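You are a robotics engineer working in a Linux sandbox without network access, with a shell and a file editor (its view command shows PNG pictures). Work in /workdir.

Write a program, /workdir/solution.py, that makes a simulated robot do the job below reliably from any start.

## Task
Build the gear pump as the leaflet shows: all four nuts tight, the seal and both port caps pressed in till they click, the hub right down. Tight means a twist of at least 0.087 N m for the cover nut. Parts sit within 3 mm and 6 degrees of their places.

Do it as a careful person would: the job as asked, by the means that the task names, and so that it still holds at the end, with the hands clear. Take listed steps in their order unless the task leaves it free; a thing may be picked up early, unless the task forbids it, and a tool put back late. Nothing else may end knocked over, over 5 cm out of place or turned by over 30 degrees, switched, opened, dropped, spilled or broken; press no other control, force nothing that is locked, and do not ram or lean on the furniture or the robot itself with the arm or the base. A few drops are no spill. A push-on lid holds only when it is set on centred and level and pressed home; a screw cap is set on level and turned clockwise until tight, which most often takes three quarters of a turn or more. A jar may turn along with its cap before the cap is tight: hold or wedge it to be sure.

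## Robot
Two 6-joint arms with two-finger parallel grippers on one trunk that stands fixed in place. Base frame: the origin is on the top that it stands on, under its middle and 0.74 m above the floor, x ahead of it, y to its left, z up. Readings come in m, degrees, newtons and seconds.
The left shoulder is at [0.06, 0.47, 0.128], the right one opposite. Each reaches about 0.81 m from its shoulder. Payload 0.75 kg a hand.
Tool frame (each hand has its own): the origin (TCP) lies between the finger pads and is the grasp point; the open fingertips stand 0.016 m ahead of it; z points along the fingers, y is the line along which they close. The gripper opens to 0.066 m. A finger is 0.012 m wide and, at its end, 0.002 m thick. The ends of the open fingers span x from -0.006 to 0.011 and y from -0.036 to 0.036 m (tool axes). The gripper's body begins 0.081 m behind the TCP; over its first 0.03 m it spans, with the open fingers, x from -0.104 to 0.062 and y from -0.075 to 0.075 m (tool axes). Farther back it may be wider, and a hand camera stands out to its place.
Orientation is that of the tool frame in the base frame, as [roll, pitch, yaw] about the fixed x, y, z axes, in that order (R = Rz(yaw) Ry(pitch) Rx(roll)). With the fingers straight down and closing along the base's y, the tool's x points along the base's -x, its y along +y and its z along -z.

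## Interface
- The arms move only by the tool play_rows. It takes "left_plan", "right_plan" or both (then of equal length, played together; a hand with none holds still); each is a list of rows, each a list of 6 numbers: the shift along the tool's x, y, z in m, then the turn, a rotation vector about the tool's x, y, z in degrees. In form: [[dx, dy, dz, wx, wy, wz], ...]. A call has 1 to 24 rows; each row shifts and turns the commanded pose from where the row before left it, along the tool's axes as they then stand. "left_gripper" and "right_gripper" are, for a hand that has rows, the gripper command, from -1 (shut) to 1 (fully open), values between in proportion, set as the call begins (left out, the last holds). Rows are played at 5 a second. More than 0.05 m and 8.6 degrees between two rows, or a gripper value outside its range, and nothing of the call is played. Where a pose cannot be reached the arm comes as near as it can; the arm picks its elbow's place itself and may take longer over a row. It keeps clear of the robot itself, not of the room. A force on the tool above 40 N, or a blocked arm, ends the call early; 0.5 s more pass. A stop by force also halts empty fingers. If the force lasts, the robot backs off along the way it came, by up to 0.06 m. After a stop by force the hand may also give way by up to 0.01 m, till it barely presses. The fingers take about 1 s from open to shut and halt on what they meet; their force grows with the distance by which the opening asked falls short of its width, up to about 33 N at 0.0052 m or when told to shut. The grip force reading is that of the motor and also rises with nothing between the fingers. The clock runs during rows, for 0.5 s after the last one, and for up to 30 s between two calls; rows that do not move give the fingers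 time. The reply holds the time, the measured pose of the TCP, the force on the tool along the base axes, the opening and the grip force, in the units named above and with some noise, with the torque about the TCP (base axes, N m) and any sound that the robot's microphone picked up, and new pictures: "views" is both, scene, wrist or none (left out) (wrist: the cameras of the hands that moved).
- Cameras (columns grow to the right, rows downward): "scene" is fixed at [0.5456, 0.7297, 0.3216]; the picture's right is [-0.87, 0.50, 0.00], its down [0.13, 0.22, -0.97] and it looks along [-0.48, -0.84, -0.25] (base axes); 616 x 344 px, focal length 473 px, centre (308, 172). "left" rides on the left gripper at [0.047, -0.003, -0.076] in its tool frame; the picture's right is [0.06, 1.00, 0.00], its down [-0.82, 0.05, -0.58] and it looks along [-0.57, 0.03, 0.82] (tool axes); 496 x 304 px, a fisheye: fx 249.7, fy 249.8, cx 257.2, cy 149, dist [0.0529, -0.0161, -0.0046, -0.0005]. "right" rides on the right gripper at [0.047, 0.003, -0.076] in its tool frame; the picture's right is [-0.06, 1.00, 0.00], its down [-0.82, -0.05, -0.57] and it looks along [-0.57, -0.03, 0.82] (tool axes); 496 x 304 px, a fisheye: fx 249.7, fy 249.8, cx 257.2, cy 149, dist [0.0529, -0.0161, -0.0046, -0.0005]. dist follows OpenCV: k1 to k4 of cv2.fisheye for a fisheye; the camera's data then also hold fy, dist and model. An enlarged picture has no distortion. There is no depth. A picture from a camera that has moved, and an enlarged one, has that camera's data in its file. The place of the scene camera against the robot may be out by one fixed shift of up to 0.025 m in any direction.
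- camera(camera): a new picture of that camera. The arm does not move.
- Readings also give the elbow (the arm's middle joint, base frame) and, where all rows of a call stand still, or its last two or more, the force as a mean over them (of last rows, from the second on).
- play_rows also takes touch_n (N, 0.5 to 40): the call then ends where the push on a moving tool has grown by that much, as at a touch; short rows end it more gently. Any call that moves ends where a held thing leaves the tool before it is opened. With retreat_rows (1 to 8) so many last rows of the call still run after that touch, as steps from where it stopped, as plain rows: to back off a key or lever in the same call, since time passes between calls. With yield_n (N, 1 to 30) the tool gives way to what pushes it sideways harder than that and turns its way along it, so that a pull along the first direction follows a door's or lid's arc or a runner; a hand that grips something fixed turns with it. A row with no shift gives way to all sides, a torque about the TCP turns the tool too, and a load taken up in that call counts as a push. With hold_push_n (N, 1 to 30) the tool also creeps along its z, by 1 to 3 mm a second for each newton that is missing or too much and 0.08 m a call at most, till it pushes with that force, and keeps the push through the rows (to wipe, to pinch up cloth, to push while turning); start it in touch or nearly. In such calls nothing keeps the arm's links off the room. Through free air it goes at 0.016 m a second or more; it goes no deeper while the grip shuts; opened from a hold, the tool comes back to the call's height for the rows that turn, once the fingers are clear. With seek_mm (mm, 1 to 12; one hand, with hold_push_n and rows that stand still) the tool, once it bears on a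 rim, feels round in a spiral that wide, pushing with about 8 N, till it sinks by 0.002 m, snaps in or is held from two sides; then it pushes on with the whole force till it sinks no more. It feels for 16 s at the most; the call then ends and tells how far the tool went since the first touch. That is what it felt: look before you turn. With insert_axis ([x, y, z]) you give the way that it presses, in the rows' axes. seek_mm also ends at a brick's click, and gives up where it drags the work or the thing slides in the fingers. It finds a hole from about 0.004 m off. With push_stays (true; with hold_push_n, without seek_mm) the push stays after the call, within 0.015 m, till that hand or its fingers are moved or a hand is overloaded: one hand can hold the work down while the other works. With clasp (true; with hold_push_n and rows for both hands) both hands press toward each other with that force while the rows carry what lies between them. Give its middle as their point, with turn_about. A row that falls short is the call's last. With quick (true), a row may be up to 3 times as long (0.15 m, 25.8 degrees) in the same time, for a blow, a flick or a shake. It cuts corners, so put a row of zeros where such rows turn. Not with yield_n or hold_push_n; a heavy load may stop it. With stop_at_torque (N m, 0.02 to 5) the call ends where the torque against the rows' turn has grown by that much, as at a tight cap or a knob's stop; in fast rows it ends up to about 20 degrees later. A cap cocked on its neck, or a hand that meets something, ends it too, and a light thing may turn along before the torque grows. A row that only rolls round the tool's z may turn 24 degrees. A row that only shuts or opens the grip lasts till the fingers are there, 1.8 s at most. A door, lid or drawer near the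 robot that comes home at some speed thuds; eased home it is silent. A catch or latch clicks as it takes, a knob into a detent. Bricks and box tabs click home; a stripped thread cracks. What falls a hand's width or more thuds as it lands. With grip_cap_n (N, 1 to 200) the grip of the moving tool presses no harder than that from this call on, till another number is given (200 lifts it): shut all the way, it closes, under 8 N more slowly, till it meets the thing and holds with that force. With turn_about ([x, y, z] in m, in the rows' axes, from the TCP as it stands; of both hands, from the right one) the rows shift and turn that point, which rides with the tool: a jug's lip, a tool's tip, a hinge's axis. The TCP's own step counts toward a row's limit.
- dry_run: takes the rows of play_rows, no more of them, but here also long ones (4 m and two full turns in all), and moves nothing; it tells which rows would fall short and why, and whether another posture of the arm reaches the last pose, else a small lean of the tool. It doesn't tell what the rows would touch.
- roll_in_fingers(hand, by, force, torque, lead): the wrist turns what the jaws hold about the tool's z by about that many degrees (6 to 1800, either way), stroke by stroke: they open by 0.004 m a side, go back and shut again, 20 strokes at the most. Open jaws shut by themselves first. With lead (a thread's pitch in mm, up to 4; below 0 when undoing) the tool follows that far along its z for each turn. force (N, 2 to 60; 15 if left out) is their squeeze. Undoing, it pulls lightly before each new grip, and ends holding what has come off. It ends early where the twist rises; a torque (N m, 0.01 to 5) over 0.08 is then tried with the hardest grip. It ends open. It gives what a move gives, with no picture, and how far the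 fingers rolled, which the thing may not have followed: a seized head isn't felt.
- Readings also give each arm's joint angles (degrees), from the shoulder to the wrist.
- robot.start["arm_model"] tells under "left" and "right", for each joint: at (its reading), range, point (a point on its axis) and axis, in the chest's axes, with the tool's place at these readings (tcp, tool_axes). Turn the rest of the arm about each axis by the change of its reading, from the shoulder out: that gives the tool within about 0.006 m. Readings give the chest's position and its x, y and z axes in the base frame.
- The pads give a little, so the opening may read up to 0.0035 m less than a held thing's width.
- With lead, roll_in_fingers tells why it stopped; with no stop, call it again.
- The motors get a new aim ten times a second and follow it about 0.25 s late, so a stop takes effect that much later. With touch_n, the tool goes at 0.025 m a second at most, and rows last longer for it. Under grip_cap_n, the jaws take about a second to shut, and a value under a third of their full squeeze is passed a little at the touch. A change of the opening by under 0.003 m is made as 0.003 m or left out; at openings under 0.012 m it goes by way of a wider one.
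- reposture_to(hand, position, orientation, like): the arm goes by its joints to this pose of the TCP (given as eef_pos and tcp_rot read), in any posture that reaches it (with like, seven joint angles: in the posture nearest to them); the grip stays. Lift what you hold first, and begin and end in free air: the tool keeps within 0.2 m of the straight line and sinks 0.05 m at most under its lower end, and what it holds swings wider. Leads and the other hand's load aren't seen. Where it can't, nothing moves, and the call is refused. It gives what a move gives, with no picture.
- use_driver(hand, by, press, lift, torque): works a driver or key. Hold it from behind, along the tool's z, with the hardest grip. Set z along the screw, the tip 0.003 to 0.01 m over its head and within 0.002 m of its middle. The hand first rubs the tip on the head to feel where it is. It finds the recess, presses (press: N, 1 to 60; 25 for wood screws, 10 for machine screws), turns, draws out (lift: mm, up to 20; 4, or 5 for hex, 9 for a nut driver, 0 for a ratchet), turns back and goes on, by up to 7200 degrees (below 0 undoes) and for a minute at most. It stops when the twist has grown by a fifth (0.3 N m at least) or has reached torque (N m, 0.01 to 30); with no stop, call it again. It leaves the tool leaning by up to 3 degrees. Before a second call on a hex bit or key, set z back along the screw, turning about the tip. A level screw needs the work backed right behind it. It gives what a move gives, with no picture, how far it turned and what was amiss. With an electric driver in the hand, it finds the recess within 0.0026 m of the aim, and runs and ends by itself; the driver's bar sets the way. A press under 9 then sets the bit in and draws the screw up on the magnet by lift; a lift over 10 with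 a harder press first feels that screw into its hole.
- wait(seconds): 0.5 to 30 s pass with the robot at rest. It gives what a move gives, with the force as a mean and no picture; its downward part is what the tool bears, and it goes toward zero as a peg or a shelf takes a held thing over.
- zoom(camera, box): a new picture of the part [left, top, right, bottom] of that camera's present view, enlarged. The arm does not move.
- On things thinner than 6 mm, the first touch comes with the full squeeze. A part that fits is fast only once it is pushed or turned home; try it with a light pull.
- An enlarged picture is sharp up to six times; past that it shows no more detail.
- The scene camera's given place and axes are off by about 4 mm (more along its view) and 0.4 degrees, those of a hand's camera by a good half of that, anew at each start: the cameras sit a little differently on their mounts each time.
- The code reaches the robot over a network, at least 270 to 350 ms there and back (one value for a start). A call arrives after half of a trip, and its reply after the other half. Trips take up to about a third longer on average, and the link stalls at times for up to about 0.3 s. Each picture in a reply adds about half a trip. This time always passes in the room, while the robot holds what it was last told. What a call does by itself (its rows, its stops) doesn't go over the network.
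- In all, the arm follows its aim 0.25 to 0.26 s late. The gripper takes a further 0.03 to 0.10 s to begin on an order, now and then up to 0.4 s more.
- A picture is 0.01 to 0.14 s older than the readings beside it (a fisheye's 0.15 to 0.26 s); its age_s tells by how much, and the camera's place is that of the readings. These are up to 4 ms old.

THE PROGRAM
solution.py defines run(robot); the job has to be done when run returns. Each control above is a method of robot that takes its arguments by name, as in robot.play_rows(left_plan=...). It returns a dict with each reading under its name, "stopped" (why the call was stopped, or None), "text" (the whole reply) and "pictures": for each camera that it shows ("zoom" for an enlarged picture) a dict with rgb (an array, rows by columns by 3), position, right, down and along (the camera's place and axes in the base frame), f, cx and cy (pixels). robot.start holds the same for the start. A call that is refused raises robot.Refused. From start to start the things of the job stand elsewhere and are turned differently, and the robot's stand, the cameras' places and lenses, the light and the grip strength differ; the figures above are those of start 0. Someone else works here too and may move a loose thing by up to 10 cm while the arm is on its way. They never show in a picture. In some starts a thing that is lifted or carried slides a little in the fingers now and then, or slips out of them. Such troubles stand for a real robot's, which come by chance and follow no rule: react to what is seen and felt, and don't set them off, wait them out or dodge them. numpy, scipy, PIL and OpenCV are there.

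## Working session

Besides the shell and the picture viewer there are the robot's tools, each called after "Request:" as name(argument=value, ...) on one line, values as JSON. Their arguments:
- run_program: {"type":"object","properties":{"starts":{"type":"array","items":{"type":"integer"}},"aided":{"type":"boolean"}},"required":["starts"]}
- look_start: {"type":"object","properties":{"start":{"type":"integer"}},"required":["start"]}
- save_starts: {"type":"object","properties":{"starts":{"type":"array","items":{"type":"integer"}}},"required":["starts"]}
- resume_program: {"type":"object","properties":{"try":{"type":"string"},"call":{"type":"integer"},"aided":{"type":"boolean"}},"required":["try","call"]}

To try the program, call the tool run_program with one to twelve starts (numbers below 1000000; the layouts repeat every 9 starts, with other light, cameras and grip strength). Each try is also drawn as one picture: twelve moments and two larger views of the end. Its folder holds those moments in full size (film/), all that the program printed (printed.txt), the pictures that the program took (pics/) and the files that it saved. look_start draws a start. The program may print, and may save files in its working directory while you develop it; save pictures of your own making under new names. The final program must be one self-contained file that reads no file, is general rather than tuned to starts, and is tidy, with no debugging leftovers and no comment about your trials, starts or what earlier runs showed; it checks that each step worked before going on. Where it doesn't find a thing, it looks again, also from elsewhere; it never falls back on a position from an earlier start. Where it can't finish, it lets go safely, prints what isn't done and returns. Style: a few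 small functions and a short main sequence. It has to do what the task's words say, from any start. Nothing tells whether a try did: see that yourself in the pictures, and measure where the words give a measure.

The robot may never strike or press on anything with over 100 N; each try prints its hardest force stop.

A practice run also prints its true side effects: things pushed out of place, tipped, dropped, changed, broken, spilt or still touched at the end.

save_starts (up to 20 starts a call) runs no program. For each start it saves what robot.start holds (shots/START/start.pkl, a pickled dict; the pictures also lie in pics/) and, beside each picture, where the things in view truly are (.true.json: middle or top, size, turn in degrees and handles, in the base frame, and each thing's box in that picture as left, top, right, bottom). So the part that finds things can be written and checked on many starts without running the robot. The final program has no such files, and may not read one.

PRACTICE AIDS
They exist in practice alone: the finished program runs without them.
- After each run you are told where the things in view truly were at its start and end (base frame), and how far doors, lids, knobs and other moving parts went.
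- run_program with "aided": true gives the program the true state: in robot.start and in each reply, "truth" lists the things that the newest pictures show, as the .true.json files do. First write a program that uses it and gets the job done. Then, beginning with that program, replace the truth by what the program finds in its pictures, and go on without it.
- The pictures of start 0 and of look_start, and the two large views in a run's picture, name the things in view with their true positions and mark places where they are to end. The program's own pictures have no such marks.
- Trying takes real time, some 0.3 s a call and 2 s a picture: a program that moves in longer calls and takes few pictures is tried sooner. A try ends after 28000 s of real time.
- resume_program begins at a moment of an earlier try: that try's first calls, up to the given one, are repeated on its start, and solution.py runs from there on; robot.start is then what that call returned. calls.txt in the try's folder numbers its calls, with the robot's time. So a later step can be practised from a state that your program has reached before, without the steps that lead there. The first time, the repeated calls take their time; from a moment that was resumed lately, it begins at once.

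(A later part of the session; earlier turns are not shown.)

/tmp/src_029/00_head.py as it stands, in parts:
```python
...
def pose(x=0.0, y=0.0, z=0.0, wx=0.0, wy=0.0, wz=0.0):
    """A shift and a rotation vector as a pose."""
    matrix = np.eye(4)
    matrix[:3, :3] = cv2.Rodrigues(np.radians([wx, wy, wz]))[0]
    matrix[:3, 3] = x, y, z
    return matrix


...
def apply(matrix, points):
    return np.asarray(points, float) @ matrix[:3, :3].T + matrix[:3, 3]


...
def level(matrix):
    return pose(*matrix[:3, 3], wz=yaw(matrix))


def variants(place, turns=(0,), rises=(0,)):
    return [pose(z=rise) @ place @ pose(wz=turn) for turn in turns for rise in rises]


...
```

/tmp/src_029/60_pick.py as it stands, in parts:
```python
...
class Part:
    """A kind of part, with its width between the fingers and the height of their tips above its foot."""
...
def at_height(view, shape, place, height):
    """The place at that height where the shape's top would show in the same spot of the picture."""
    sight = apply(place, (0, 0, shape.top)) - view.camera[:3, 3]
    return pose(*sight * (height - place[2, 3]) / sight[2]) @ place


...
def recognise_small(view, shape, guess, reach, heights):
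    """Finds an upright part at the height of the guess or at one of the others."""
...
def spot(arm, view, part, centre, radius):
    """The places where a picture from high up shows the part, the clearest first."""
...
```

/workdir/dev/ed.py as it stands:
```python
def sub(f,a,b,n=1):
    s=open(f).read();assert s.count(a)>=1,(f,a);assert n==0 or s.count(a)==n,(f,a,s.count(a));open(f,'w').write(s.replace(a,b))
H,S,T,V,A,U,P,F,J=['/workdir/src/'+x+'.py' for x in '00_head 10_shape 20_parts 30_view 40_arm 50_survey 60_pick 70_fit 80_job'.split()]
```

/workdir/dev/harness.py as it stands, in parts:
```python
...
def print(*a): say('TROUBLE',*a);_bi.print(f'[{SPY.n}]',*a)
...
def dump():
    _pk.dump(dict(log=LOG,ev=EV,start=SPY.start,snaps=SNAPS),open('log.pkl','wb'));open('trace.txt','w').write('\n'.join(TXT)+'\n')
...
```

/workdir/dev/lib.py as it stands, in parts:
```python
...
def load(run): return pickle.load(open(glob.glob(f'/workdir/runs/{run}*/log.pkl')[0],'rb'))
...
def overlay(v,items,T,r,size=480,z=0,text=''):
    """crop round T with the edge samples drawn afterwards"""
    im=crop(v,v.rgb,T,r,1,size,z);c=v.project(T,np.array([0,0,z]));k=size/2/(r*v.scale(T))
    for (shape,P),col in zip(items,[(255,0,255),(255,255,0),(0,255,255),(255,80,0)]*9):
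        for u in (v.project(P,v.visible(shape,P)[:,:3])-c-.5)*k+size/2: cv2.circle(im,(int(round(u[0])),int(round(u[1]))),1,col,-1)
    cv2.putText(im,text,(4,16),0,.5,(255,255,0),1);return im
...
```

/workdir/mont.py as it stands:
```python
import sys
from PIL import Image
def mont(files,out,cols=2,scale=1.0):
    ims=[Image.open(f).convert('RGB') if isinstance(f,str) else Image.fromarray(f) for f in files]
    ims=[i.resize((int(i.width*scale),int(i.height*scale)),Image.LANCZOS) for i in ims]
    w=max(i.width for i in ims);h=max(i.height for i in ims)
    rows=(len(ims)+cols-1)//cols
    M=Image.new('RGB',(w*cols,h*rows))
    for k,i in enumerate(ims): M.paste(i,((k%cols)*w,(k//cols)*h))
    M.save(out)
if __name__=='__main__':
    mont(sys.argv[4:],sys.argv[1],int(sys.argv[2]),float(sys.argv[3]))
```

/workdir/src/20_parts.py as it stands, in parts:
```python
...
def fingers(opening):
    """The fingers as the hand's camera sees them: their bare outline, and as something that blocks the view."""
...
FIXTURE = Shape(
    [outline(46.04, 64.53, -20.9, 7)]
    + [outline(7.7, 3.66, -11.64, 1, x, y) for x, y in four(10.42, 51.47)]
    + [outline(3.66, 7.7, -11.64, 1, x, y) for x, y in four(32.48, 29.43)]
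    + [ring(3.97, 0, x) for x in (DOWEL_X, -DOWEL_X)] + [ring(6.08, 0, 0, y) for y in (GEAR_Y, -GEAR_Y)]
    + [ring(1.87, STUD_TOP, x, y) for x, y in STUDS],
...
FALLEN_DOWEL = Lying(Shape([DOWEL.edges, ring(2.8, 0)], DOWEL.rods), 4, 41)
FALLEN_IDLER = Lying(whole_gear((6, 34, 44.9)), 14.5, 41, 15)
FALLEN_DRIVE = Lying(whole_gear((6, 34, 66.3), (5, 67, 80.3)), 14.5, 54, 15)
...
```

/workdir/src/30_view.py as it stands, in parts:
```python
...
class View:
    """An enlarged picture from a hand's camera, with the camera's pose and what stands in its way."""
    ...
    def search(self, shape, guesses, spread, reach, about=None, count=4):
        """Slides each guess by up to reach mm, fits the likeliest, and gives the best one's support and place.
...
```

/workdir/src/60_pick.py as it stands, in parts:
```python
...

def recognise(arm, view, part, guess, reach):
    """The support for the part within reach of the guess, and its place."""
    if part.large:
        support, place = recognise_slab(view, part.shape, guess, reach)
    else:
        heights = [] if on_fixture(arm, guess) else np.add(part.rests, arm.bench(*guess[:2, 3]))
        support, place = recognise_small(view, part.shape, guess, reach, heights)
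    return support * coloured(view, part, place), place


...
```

View /tmp/a.png

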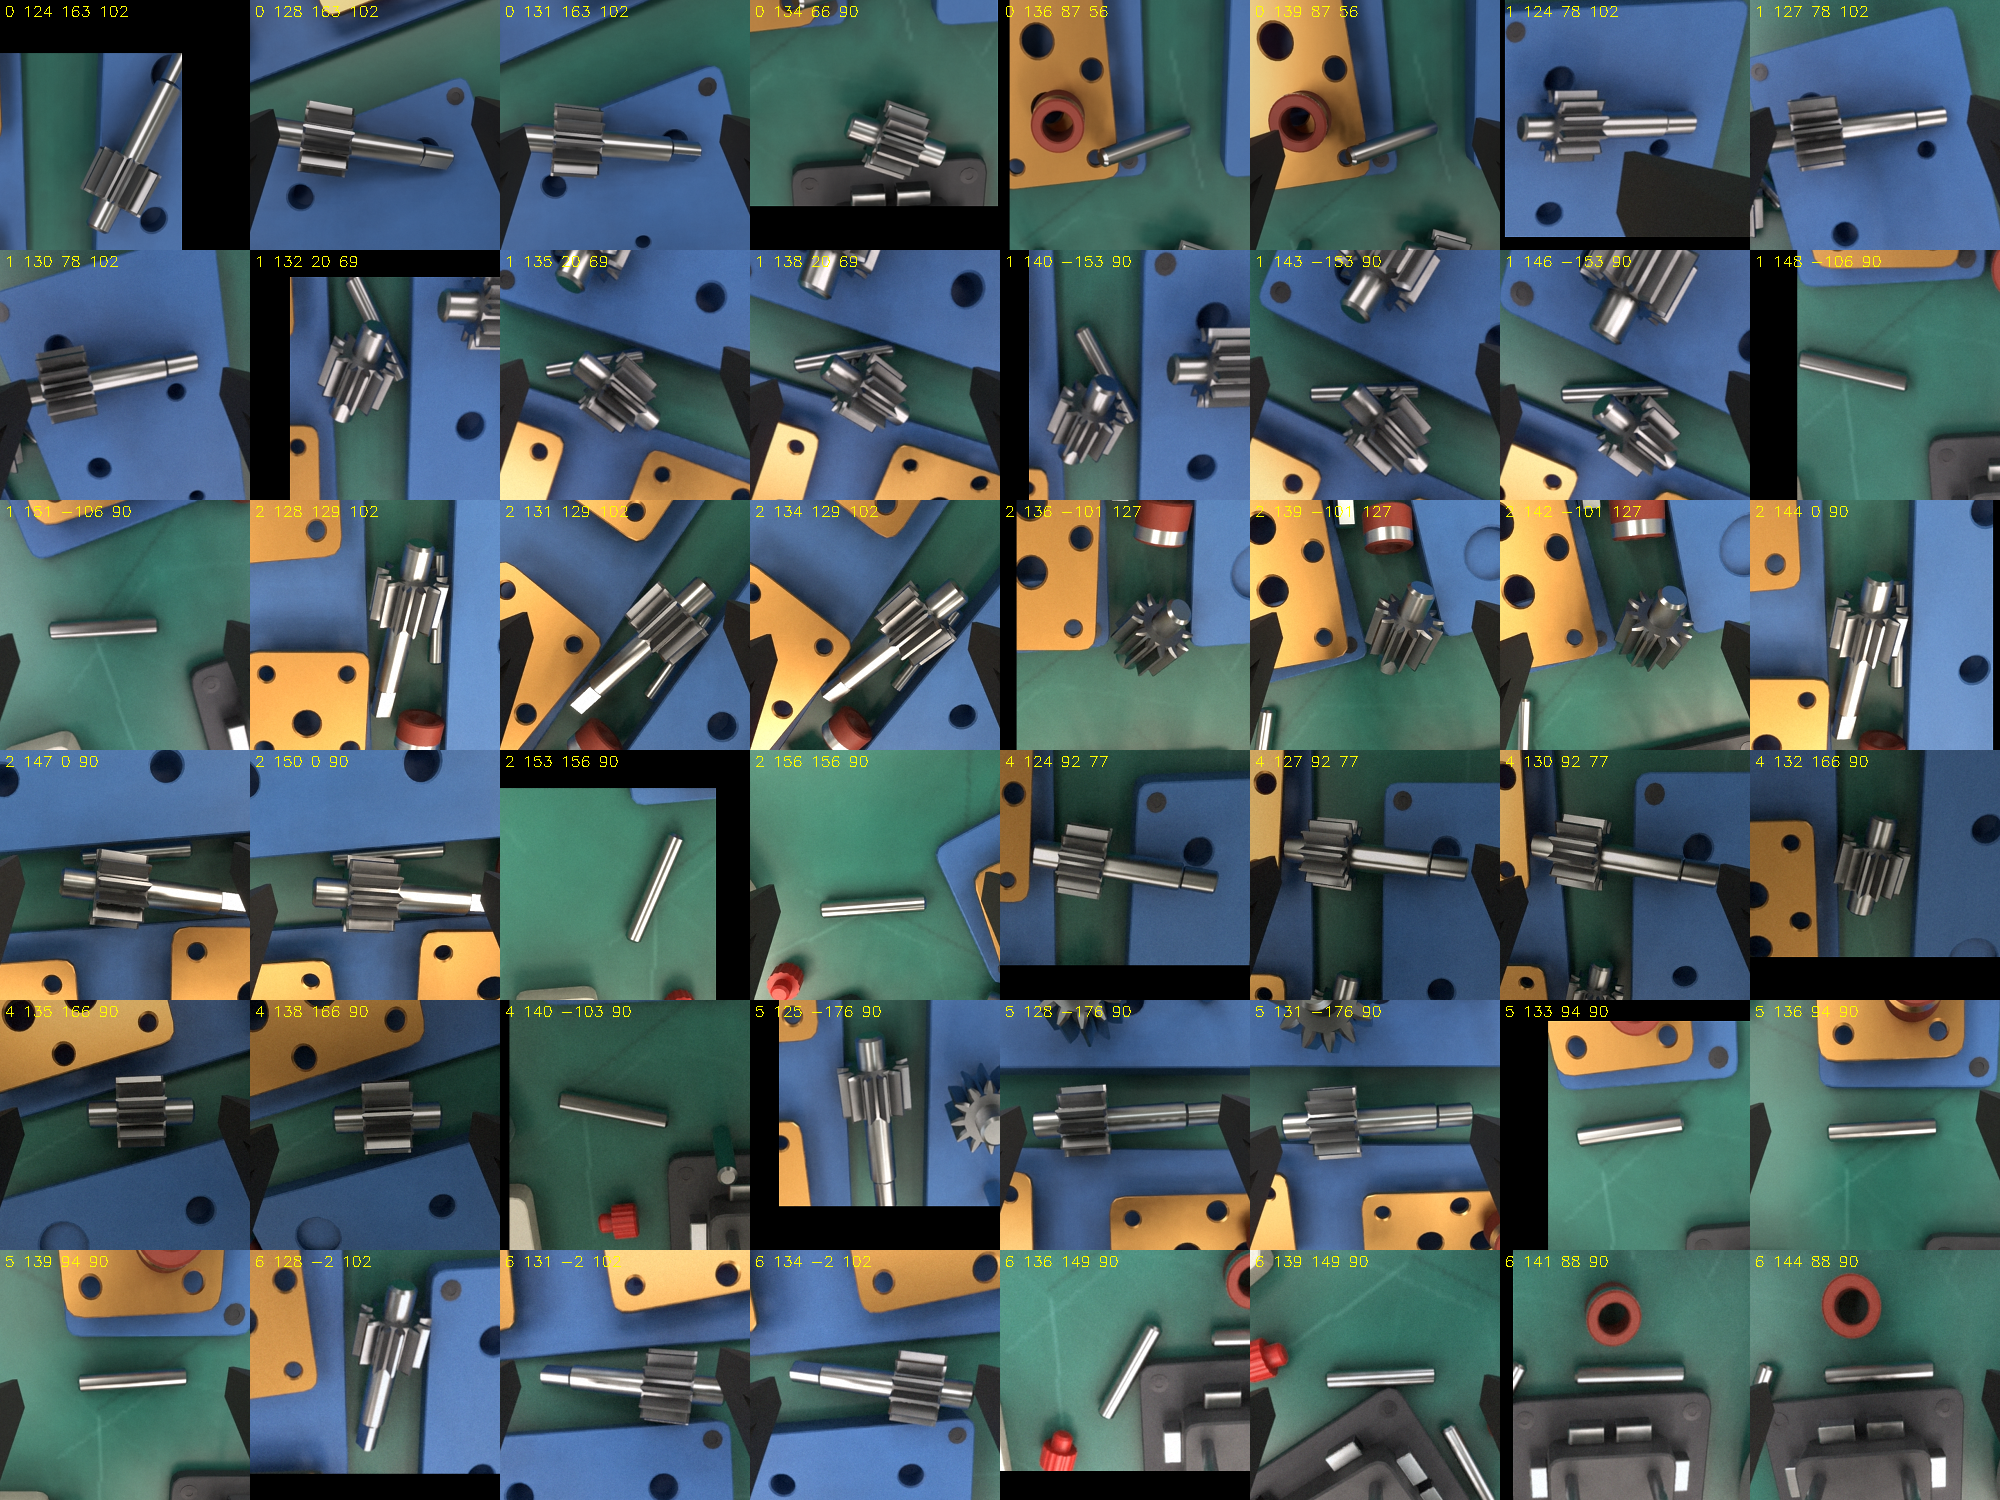

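```bash
cd /workdir/dev && python3 - <<'E'
from ed import *
sub(P,'''def recognise(arm, view, part, guess, reach):
''','''def recognise_lying(view, shape, guess, reach, heights):
    """Finds a long part on its side at one of these heights, or propped on something."""
    ways = [way for height in heights for way in variants(at_height(view, shape, level(guess), height), (-6, -3, 0, 3, 6))]
    flat = view.search(shape, ways, [3, 3, 0.4, 0.2, 0.2, 6], reach)
    guesses = [way @ pose(wy=tilt) for way in ways for tilt in (-36, -24, -12, 12, 24, 36)]
    askew = view.search(shape, guesses, [3, 3, 5, 0.2, 6, 6], reach + 6, count=8)
    return askew if askew[0] > flat[0] + 0.05 else flat


def recognise(arm, view, part, guess, reach):
''')
sub(P,'''        support, place = recognise_small(view, part.shape, guess, reach, heights)
''','''        finder = recognise_lying if isinstance(part.shape, Lying) else recognise_small
        support, place = finder(view, part.shape, guess, reach, heights)
''')
E
cat > t57.py <<'E'
from lib import *
class Fake:
    places={FIXTURE:pose(113,15,30)}
    def bench(s,x,y): return 0
K={'dowel pin':(Part('d',FALLEN_DOWEL,8,1.5,0.0,rests=(0,16)),24-41),'idler gear':(Part('i',FALLEN_IDLER,12,11,0.0,rests=(0,16)),23-41),'drive gear':(Part('g',FALLEN_DRIVE,12,11,0.0,rests=(0,16)),40.5-54)}
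D=pickle.load(open('/tmp/fallen.pkl','rb'));ims=[]
for a,pic,q,cam,tool,n,c in D:
    if tool[2,3]<200: continue
    v=View(pic,q,fingers(66)[1],[]);v.camera,v.tool=cam,tool;part,mid=K[c['name']];C=np.array(c['centre'])*1000
    ray=cam[:3,2];centre=(cam[:3,3]-ray*cam[2,3]/ray[2])[:2];t=time.time()
    P=spot(Fake(),v,part,centre,75);r=part.shape.inside[2,3]
    print(a,n,c['name'][:5],c['tilt'],'%.1fs'%(time.time()-t),*[f"| {v.support(part.shape,p):.2f} {np.round(apply(p,(mid,0,r))-C).astype(int).tolist()} p{np.degrees(np.arccos(p[2,0])):.0f}" for p in P[:4]])
    ims.append(overlay(v,[(part.shape,p) for p in P[:2]],pose(*C),60,330,0,f"{a} {n} {c['tilt']}"))
mont(ims,'/tmp/a.png',6)
E
python3 t57.py
```

```text
0 124 drive 102 6.9s | 0.37 [19, 59, 10] p99 | 0.36 [88, 74, -7] p71 | 0.35 [18, 83, 8] p88 | 0.34 [53, 60, 2] p90
0 134 idler 90 6.2s | 0.42 [0, 0, 21] p116 | 0.39 [-8, -4, 4] p114 | 0.35 [-10, 8, -1] p90 | 0.25 [27, 1, 6] p116
0 136 dowel 56 2.7s | 0.85 [-29, 81, -5] p77 | 0.85 [-30, 84, -11] p101 | 0.53 [-68, 19, 8] p103 | 0.39 [-88, 73, 14] p125
1 124 drive 102 6.6s | 0.50 [-25, 38, -19] p67 | 0.42 [-8, 33, -2] p72 | 0.42 [18, 30, -16] p67 | 0.32 [19, 18, -22] p113
1 132 idler 69 6.1s | 0.52 [10, 106, -2] p96 | 0.44 [10, 85, 13] p90 | 0.38 [10, 32, 13] p90 | 0.36 [9, 34, 13] p90
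1 140 dowel 90 2.8s | 0.47 [34, 54, 9] p128 | 0.42 [26, 59, -7] p67 | 0.32 [-4, 43, -11] p54 | 0.32 [3, 39, 16] p90Traceback (most recent call last):
  File "/workdir/dev/t57.py", line 11, in <module>
    P=spot(Fake(),v,part,centre,75);r=part.shape.inside[2,3]
  File "/workdir/src/60_pick.py", line 107, in spot
    support, place = recognise(arm, view, part, guess, 5)
                     ~~~~~~~~~^^^^^^^^^^^^^^^^^^^^^^^^^^^
  File "/workdir/src/60_pick.py", line 97, in recognise
    support, place = finder(view, part.shape, guess, reach, heights)
                     ~~~~~~^^^^^^^^^^^^^^^^^^^^^^^^^^^^^^^^^^^^^^^^^
  File "/workdir/src/60_pick.py", line 84, in recognise_lying
    flat = view.search(shape, ways, [3, 3, 0.4, 0.2, 0.2, 6], reach)
  File "/workdir/src/30_view.py", line 102, in search
    blurred = cv2.GaussianBlur(self.field, (0, 0), max(0.6 * step * self.scale(guesses[0]), 0.5))
                                                                               ~~~~~~~^^^
IndexError: list index out of range
```

View /tmp/a.png

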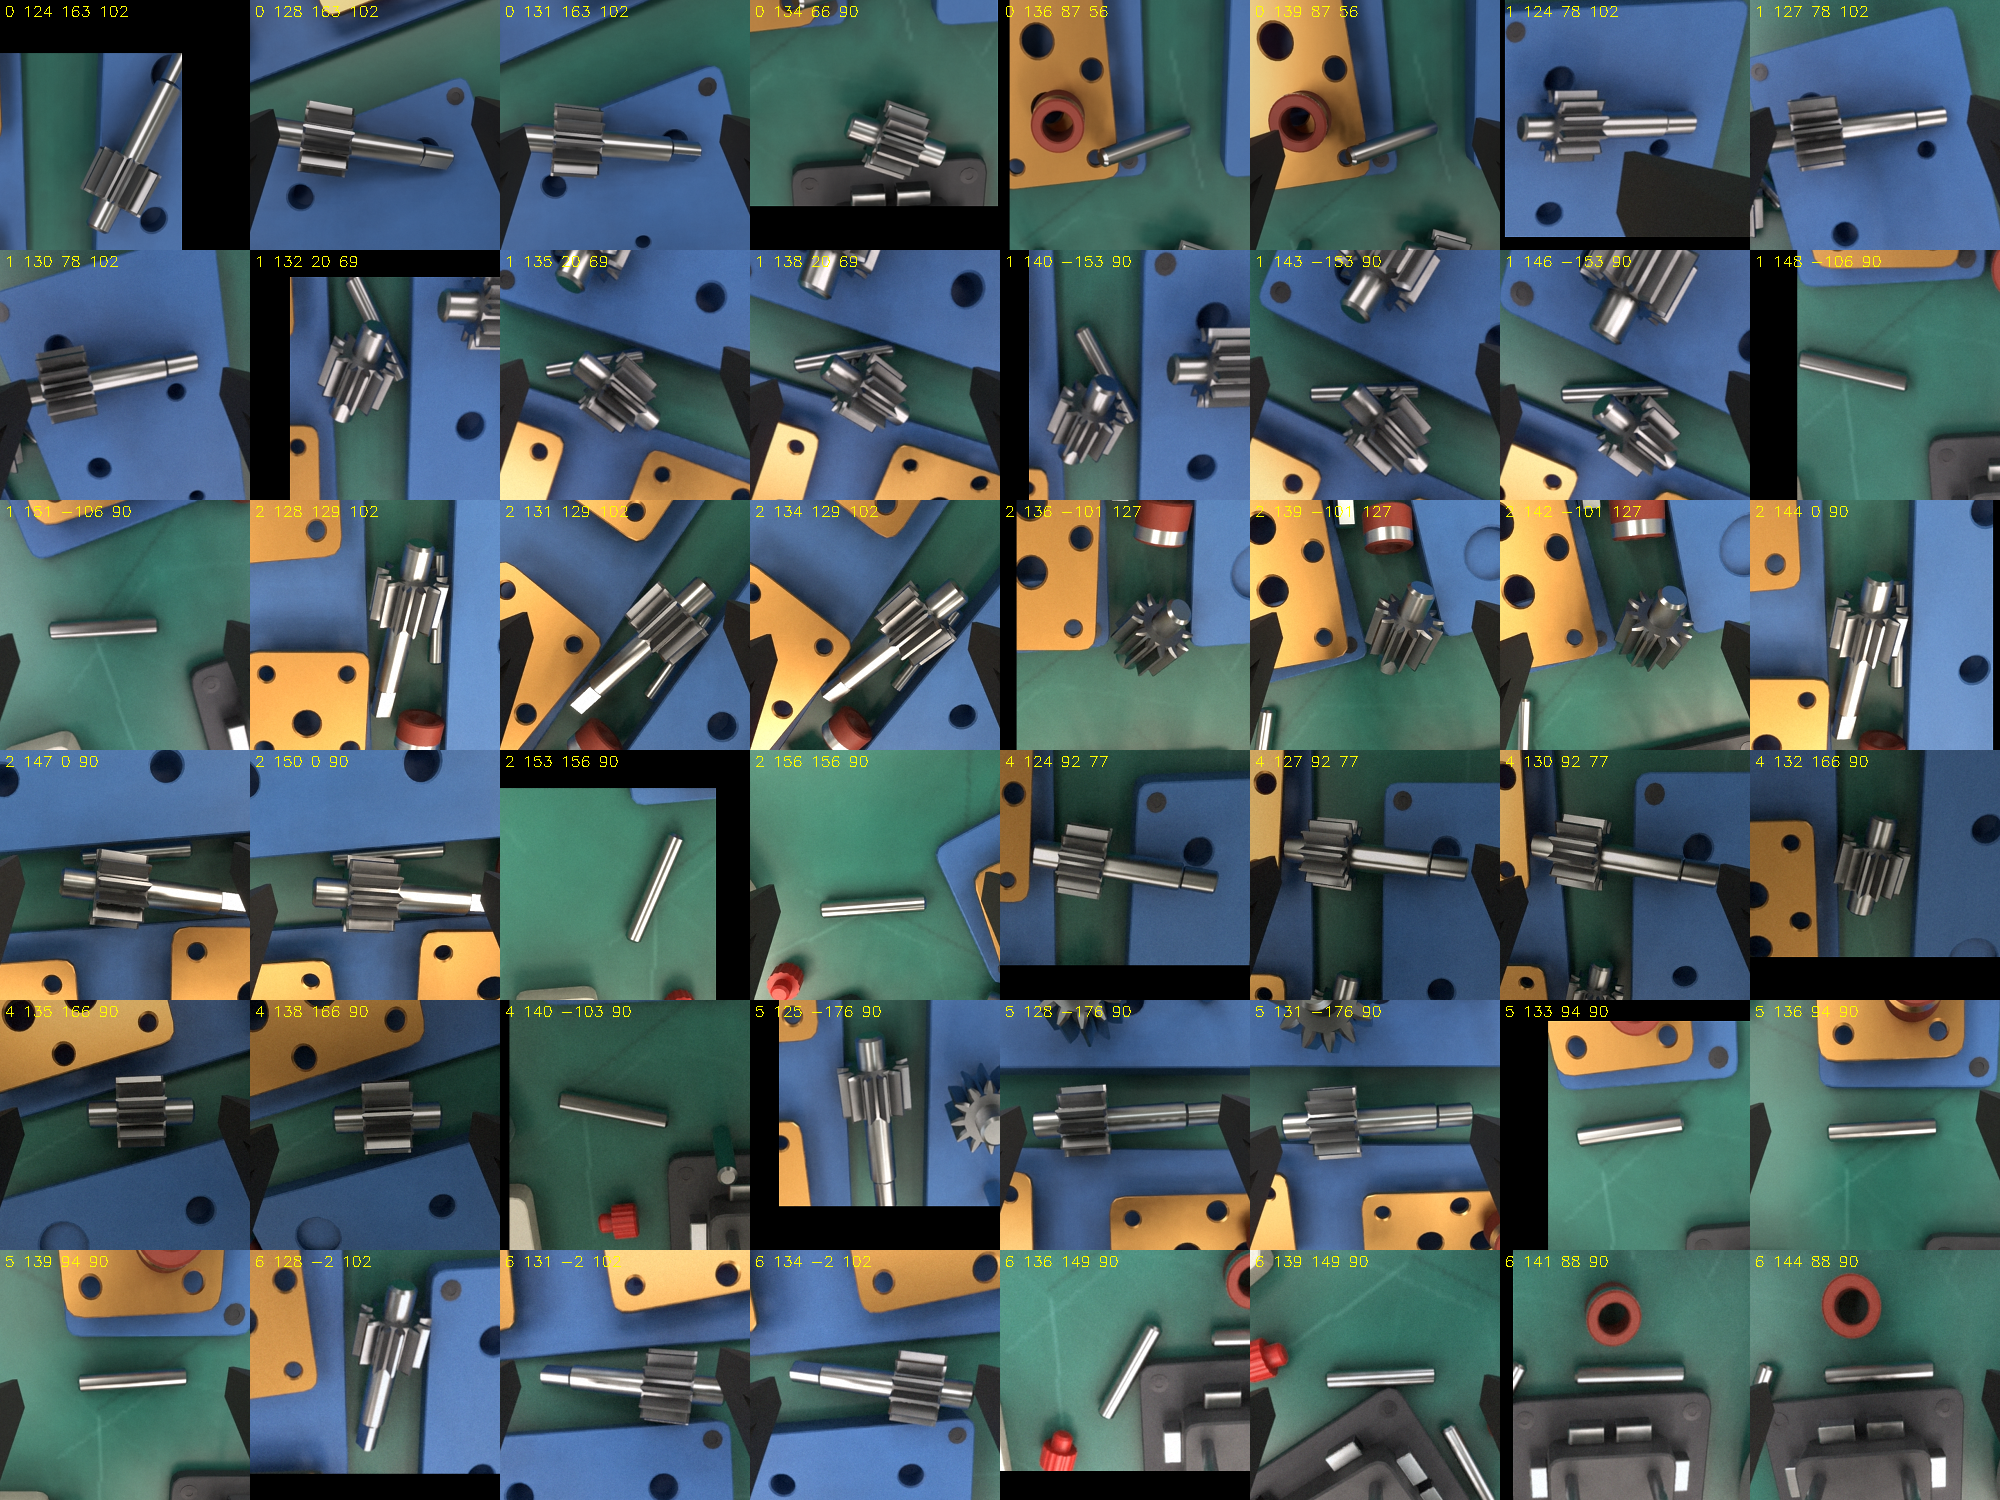

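```bash
cd /workdir/dev && cat > t58.py <<'E'
from lib import *
SH={'dowel pin':(FALLEN_DOWEL,24-41),'idler gear':(FALLEN_IDLER,23-41),'drive gear':(FALLEN_DRIVE,40.5-54)}
D=pickle.load(open('/tmp/fallen.pkl','rb'));ims=[];out=[]
for a,pic,q,cam,tool,n,c in D:
    v=View(pic,q,fingers(66)[1],[]);v.camera,v.tool=cam,tool;S,mid=SH[c['name']];C=np.array(c['centre'])*1000;r=S.inside[2,3]
    G=[pose(*C,wz=c['yaw']+s+d)@pose(wy=c['tilt']-90)@pose(-mid,0,-r) for s in(90,-90) for d in(-3,0,3)]
    sup,p=v.search(S,G,[3,3,3,6 if S is not FALLEN_DOWEL else .2,3,4],14)
    out.append(p)
    print(a,n,c['name'][:5],c['tilt'],'far' if tool[2,3]>200 else '','%.2f'%sup,np.round(apply(p,(mid,0,r))-C).astype(int).tolist(),round(np.degrees(np.arccos(p[2,0]))),end=' || ')
    if a in'0456' and len(ims)<18: ims.append(overlay(v,[(S,p)],p@pose(mid,0,r),48,330,0,f"{a} {n} {c['tilt']} {sup:.2f}"))
pickle.dump(out,open('/tmp/fallen_true.pkl','wb'))
mont(ims,'/tmp/a.png',6)
E
python3 t58.py
```

```text
0 124 drive 102 far 0.30 [-14, 12, 0] 100 || 0 128 drive 102  0.28 [-3, -15, -4] 107 || 0 131 drive 102  0.25 [-13, 10, 0] 103 || 0 134 idler 90 far 0.38 [-9, 7, 0] 86 || 0 136 dowel 56 far 0.36 [-4, 10, -1] 54 || 0 139 dowel 56  0.47 [-7, 8, 2] 59 || 1 124 drive 102 far 0.36 [8, 4, -1] 100 || 1 127 drive 102  0.34 [8, -1, -2] 99 || 1 130 drive 102  0.38 [8, 1, 0] 100 || 1 132 idler 69 far 0.14 [5, -4, 2] 74 || 1 135 idler 69  0.14 [-1, -15, -4] 65 || 1 138 idler 69  0.13 [3, 1, -3] 68 || 1 140 dowel 90 far 0.40 [7, -2, 2] 91 || 1 143 dowel 90  0.34 [9, -1, 0] 92 || 1 146 dowel 90  0.20 [6, -2, 1] 91 || 1 148 dowel 90 far 0.58 [8, -3, 1] 90 || 1 151 dowel 90  0.46 [9, -3, 2] 92 || 2 128 drive 102 far 0.12 [3, 5, 2] 101 || 2 131 drive 102  0.14 [12, 5, 3] 107 || 2 134 drive 102  0.16 [-11, -7, 0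] 105 || 2 136 idler 127 far 0.15 [8, 9, -2] 133 || 2 139 idler 127  0.10 [7, 8, -3] 129 || 2 142 idler 127  0.14 [9, 6, 3] 126 || 2 144 dowel 90 far 0.49 [-10, 5, 0] 90 || 2 147 dowel 90  0.26 [-3, 11, -1] 89 || 2 150 dowel 90  0.32 [-3, 12, 0] 91 || 2 153 dowel 90 far 0.42 [-12, 7, -1] 92 || 2 156 dowel 90  0.52 [-11, 7, 0] 91 || 4 124 drive 77 far 0.47 [2, -5, 0] 82 || 4 127 drive 77  0.34 [2, -7, 1] 81 || 4 130 drive 77  0.32 [2, -7, 1] 79 || 4 132 idler 90 far 0.51 [1, -5, -1] 90 || 4 135 idler 90  0.47 [3, -7, 2] 92 || 4 138 idler 90  0.50 [2, -5, 3] 92 || 4 140 dowel 90 far 0.66 [4, -9, 2] 91 || 5 125 drive 90 far 0.56 [-1, 0, -1] 92 || 5 128 drive 90  0.44 [-2, 0, -1] 90 || 5 131 drive 90  0.39 [-2, 0, 1] 93 || 5 133 dowel 90 far 0.48 [-2, 1, -1] 91 || 5 136 dowel 90  0.50 [-3, 2, 0] 90 || 5 139 dowel 90  0.42 [-3, 1, 0] 90 || 6 128 drive 102 far 0.32 [-8, 1, -2] 99 || 6 131 drive 102  0.30 [-5, -1, 1] 103 || 6 134 drive 102  0.50 [-3, -2, 1] 103 || 6 136 dowel 90 far 0.42 [-1, -2, -1] 90 || 6 139 dowel 90  0.42 [-3, -1, 1] 90 || 6 141 dowel 90 far 0.48 [-2, -2, 1] 91 || 6 144 dowel 90  0.35 [-2, -2, 0] 90 || 7 126 drive 102 far 0.23 [-12, -12, 0] 101 || 7 129 drive 102  0.24 [-2, 5, -1] 103 || 7 132 drive 102  0.16 [-10, 6, 0] 102 || 7 135 idler 90 far 0.39 [-1, 8, -5] 90 || 7 138 idler 90  0.45 [-2, 4, 1] 87 || 7 140 dowel 90 far 0.56 [-3, 2, 0] 92 || 8 122 drive 90 far 0.38 [6, 3, 0] 90 || 8 125 drive 90  0.49 [6, 2, -1] 91 || 8 128 drive 90  0.49 [7, 2, -1] 89 || 8 130 idler 90 far 0.41 [6, 4, -2] 88 || 8 133 idler 90  0.46 [6, 3, 0] 88 || 8 136 idler 90  0.45 [6, 3, 0] 88 || 8 138 dowel 114 far 0.29 [1, 2, 0] 115 || 8 141 dowel 114  0.31 [4, -1, 0] 115 || 8 144 dowel 114  0.39 [7, 4, -3] 114 || 
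```

View /tmp/a.png

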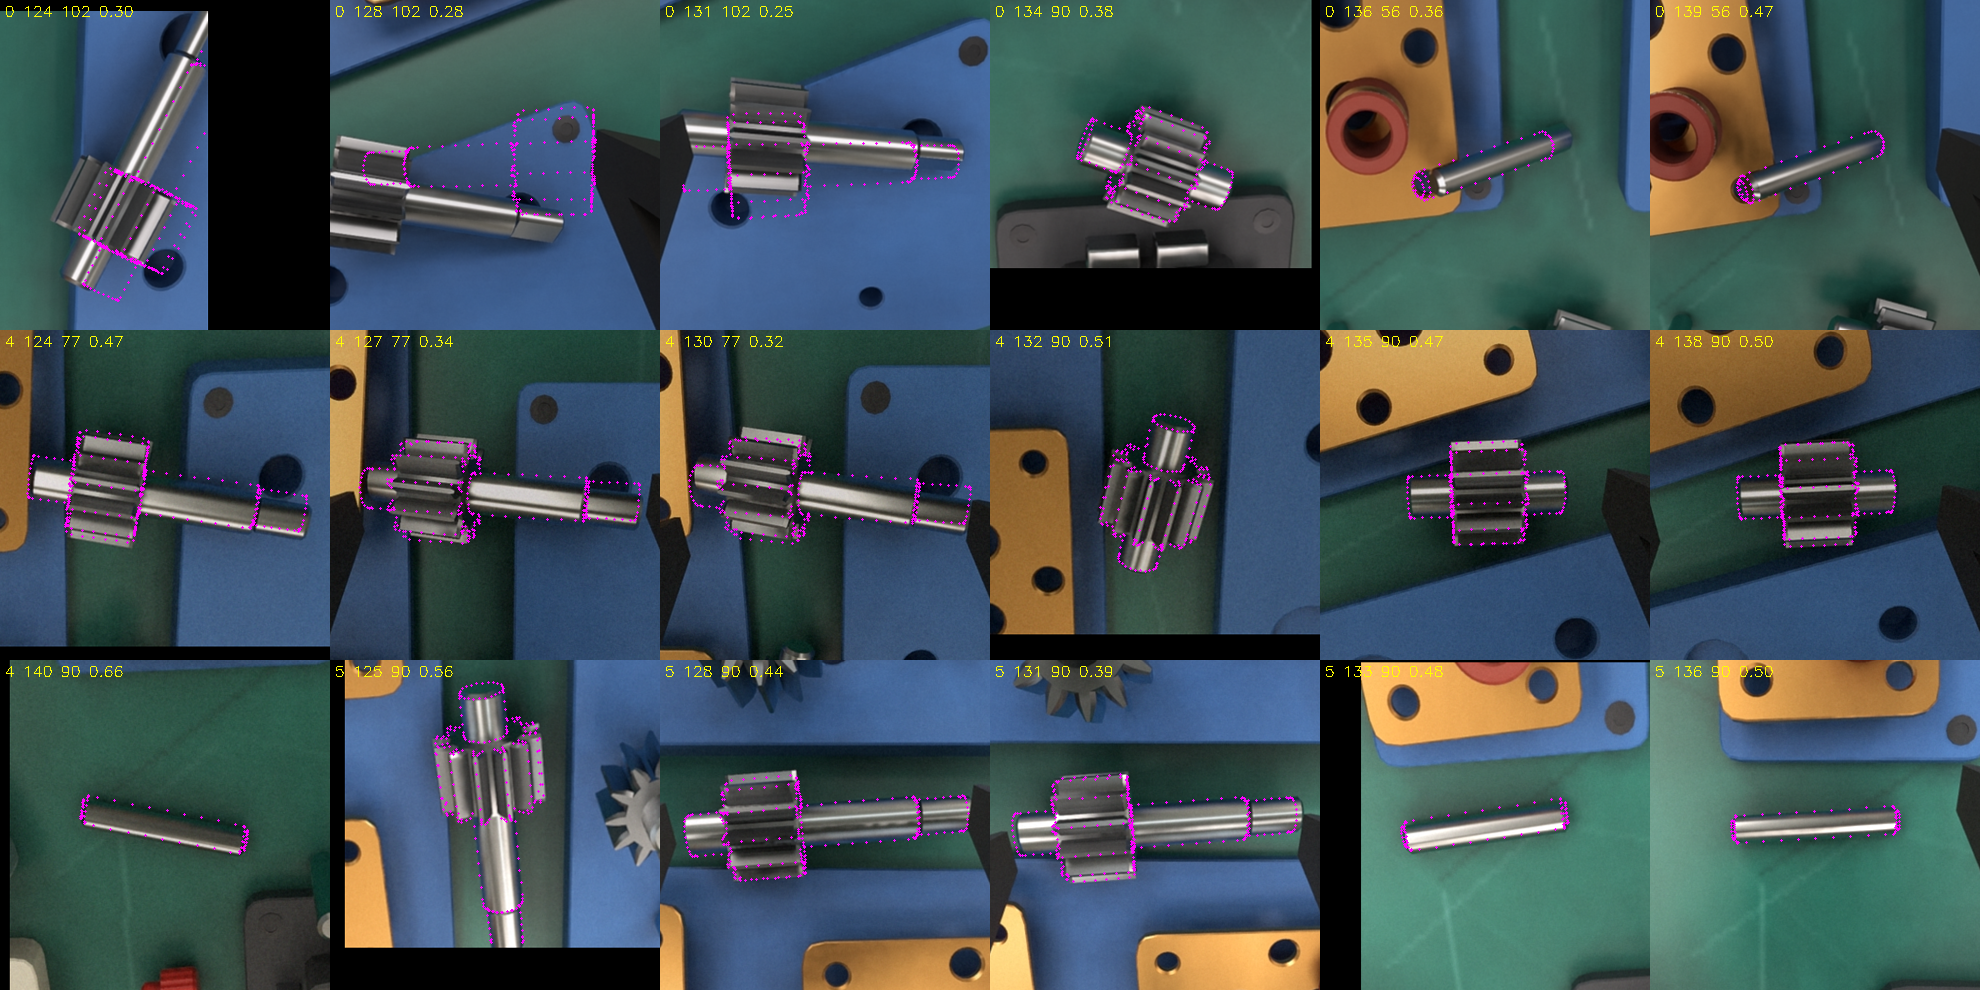

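```bash
cd /workdir/dev && cat > t59.py <<'E'
from lib import *
D=pickle.load(open('/tmp/fallen.pkl','rb'));TP=pickle.load(open('/tmp/fallen_true.pkl','rb'));ims=[]
def grey(rgb):
    s=cv2.GaussianBlur(rgb.astype(np.float32),(0,0),1.2)
    sat=np.ptp(s,axis=2)/(s.max(2)+10)
    return np.clip((0.36-sat)/0.2,0,1)
k=0
for (a,pic,q,cam,tool,n,c),p in zip(D,TP):
    k+=1
    if tool[2,3]<200 and k%5: continue
    v=View(pic,q,fingers(66)[1],[]);v.camera,v.tool=cam,tool
    v.rgb=np.uint8(np.dstack([grey(v.rgb)*255]*3))
    ims.append(overlay(v,[],pose(*np.array(c['centre'])*1000),60,230,0,f"{a} {n} {c['tilt']}"))
mont(ims[:32],'/tmp/a.png',8)
E
python3 t59.py
```

```text
(no output)
```

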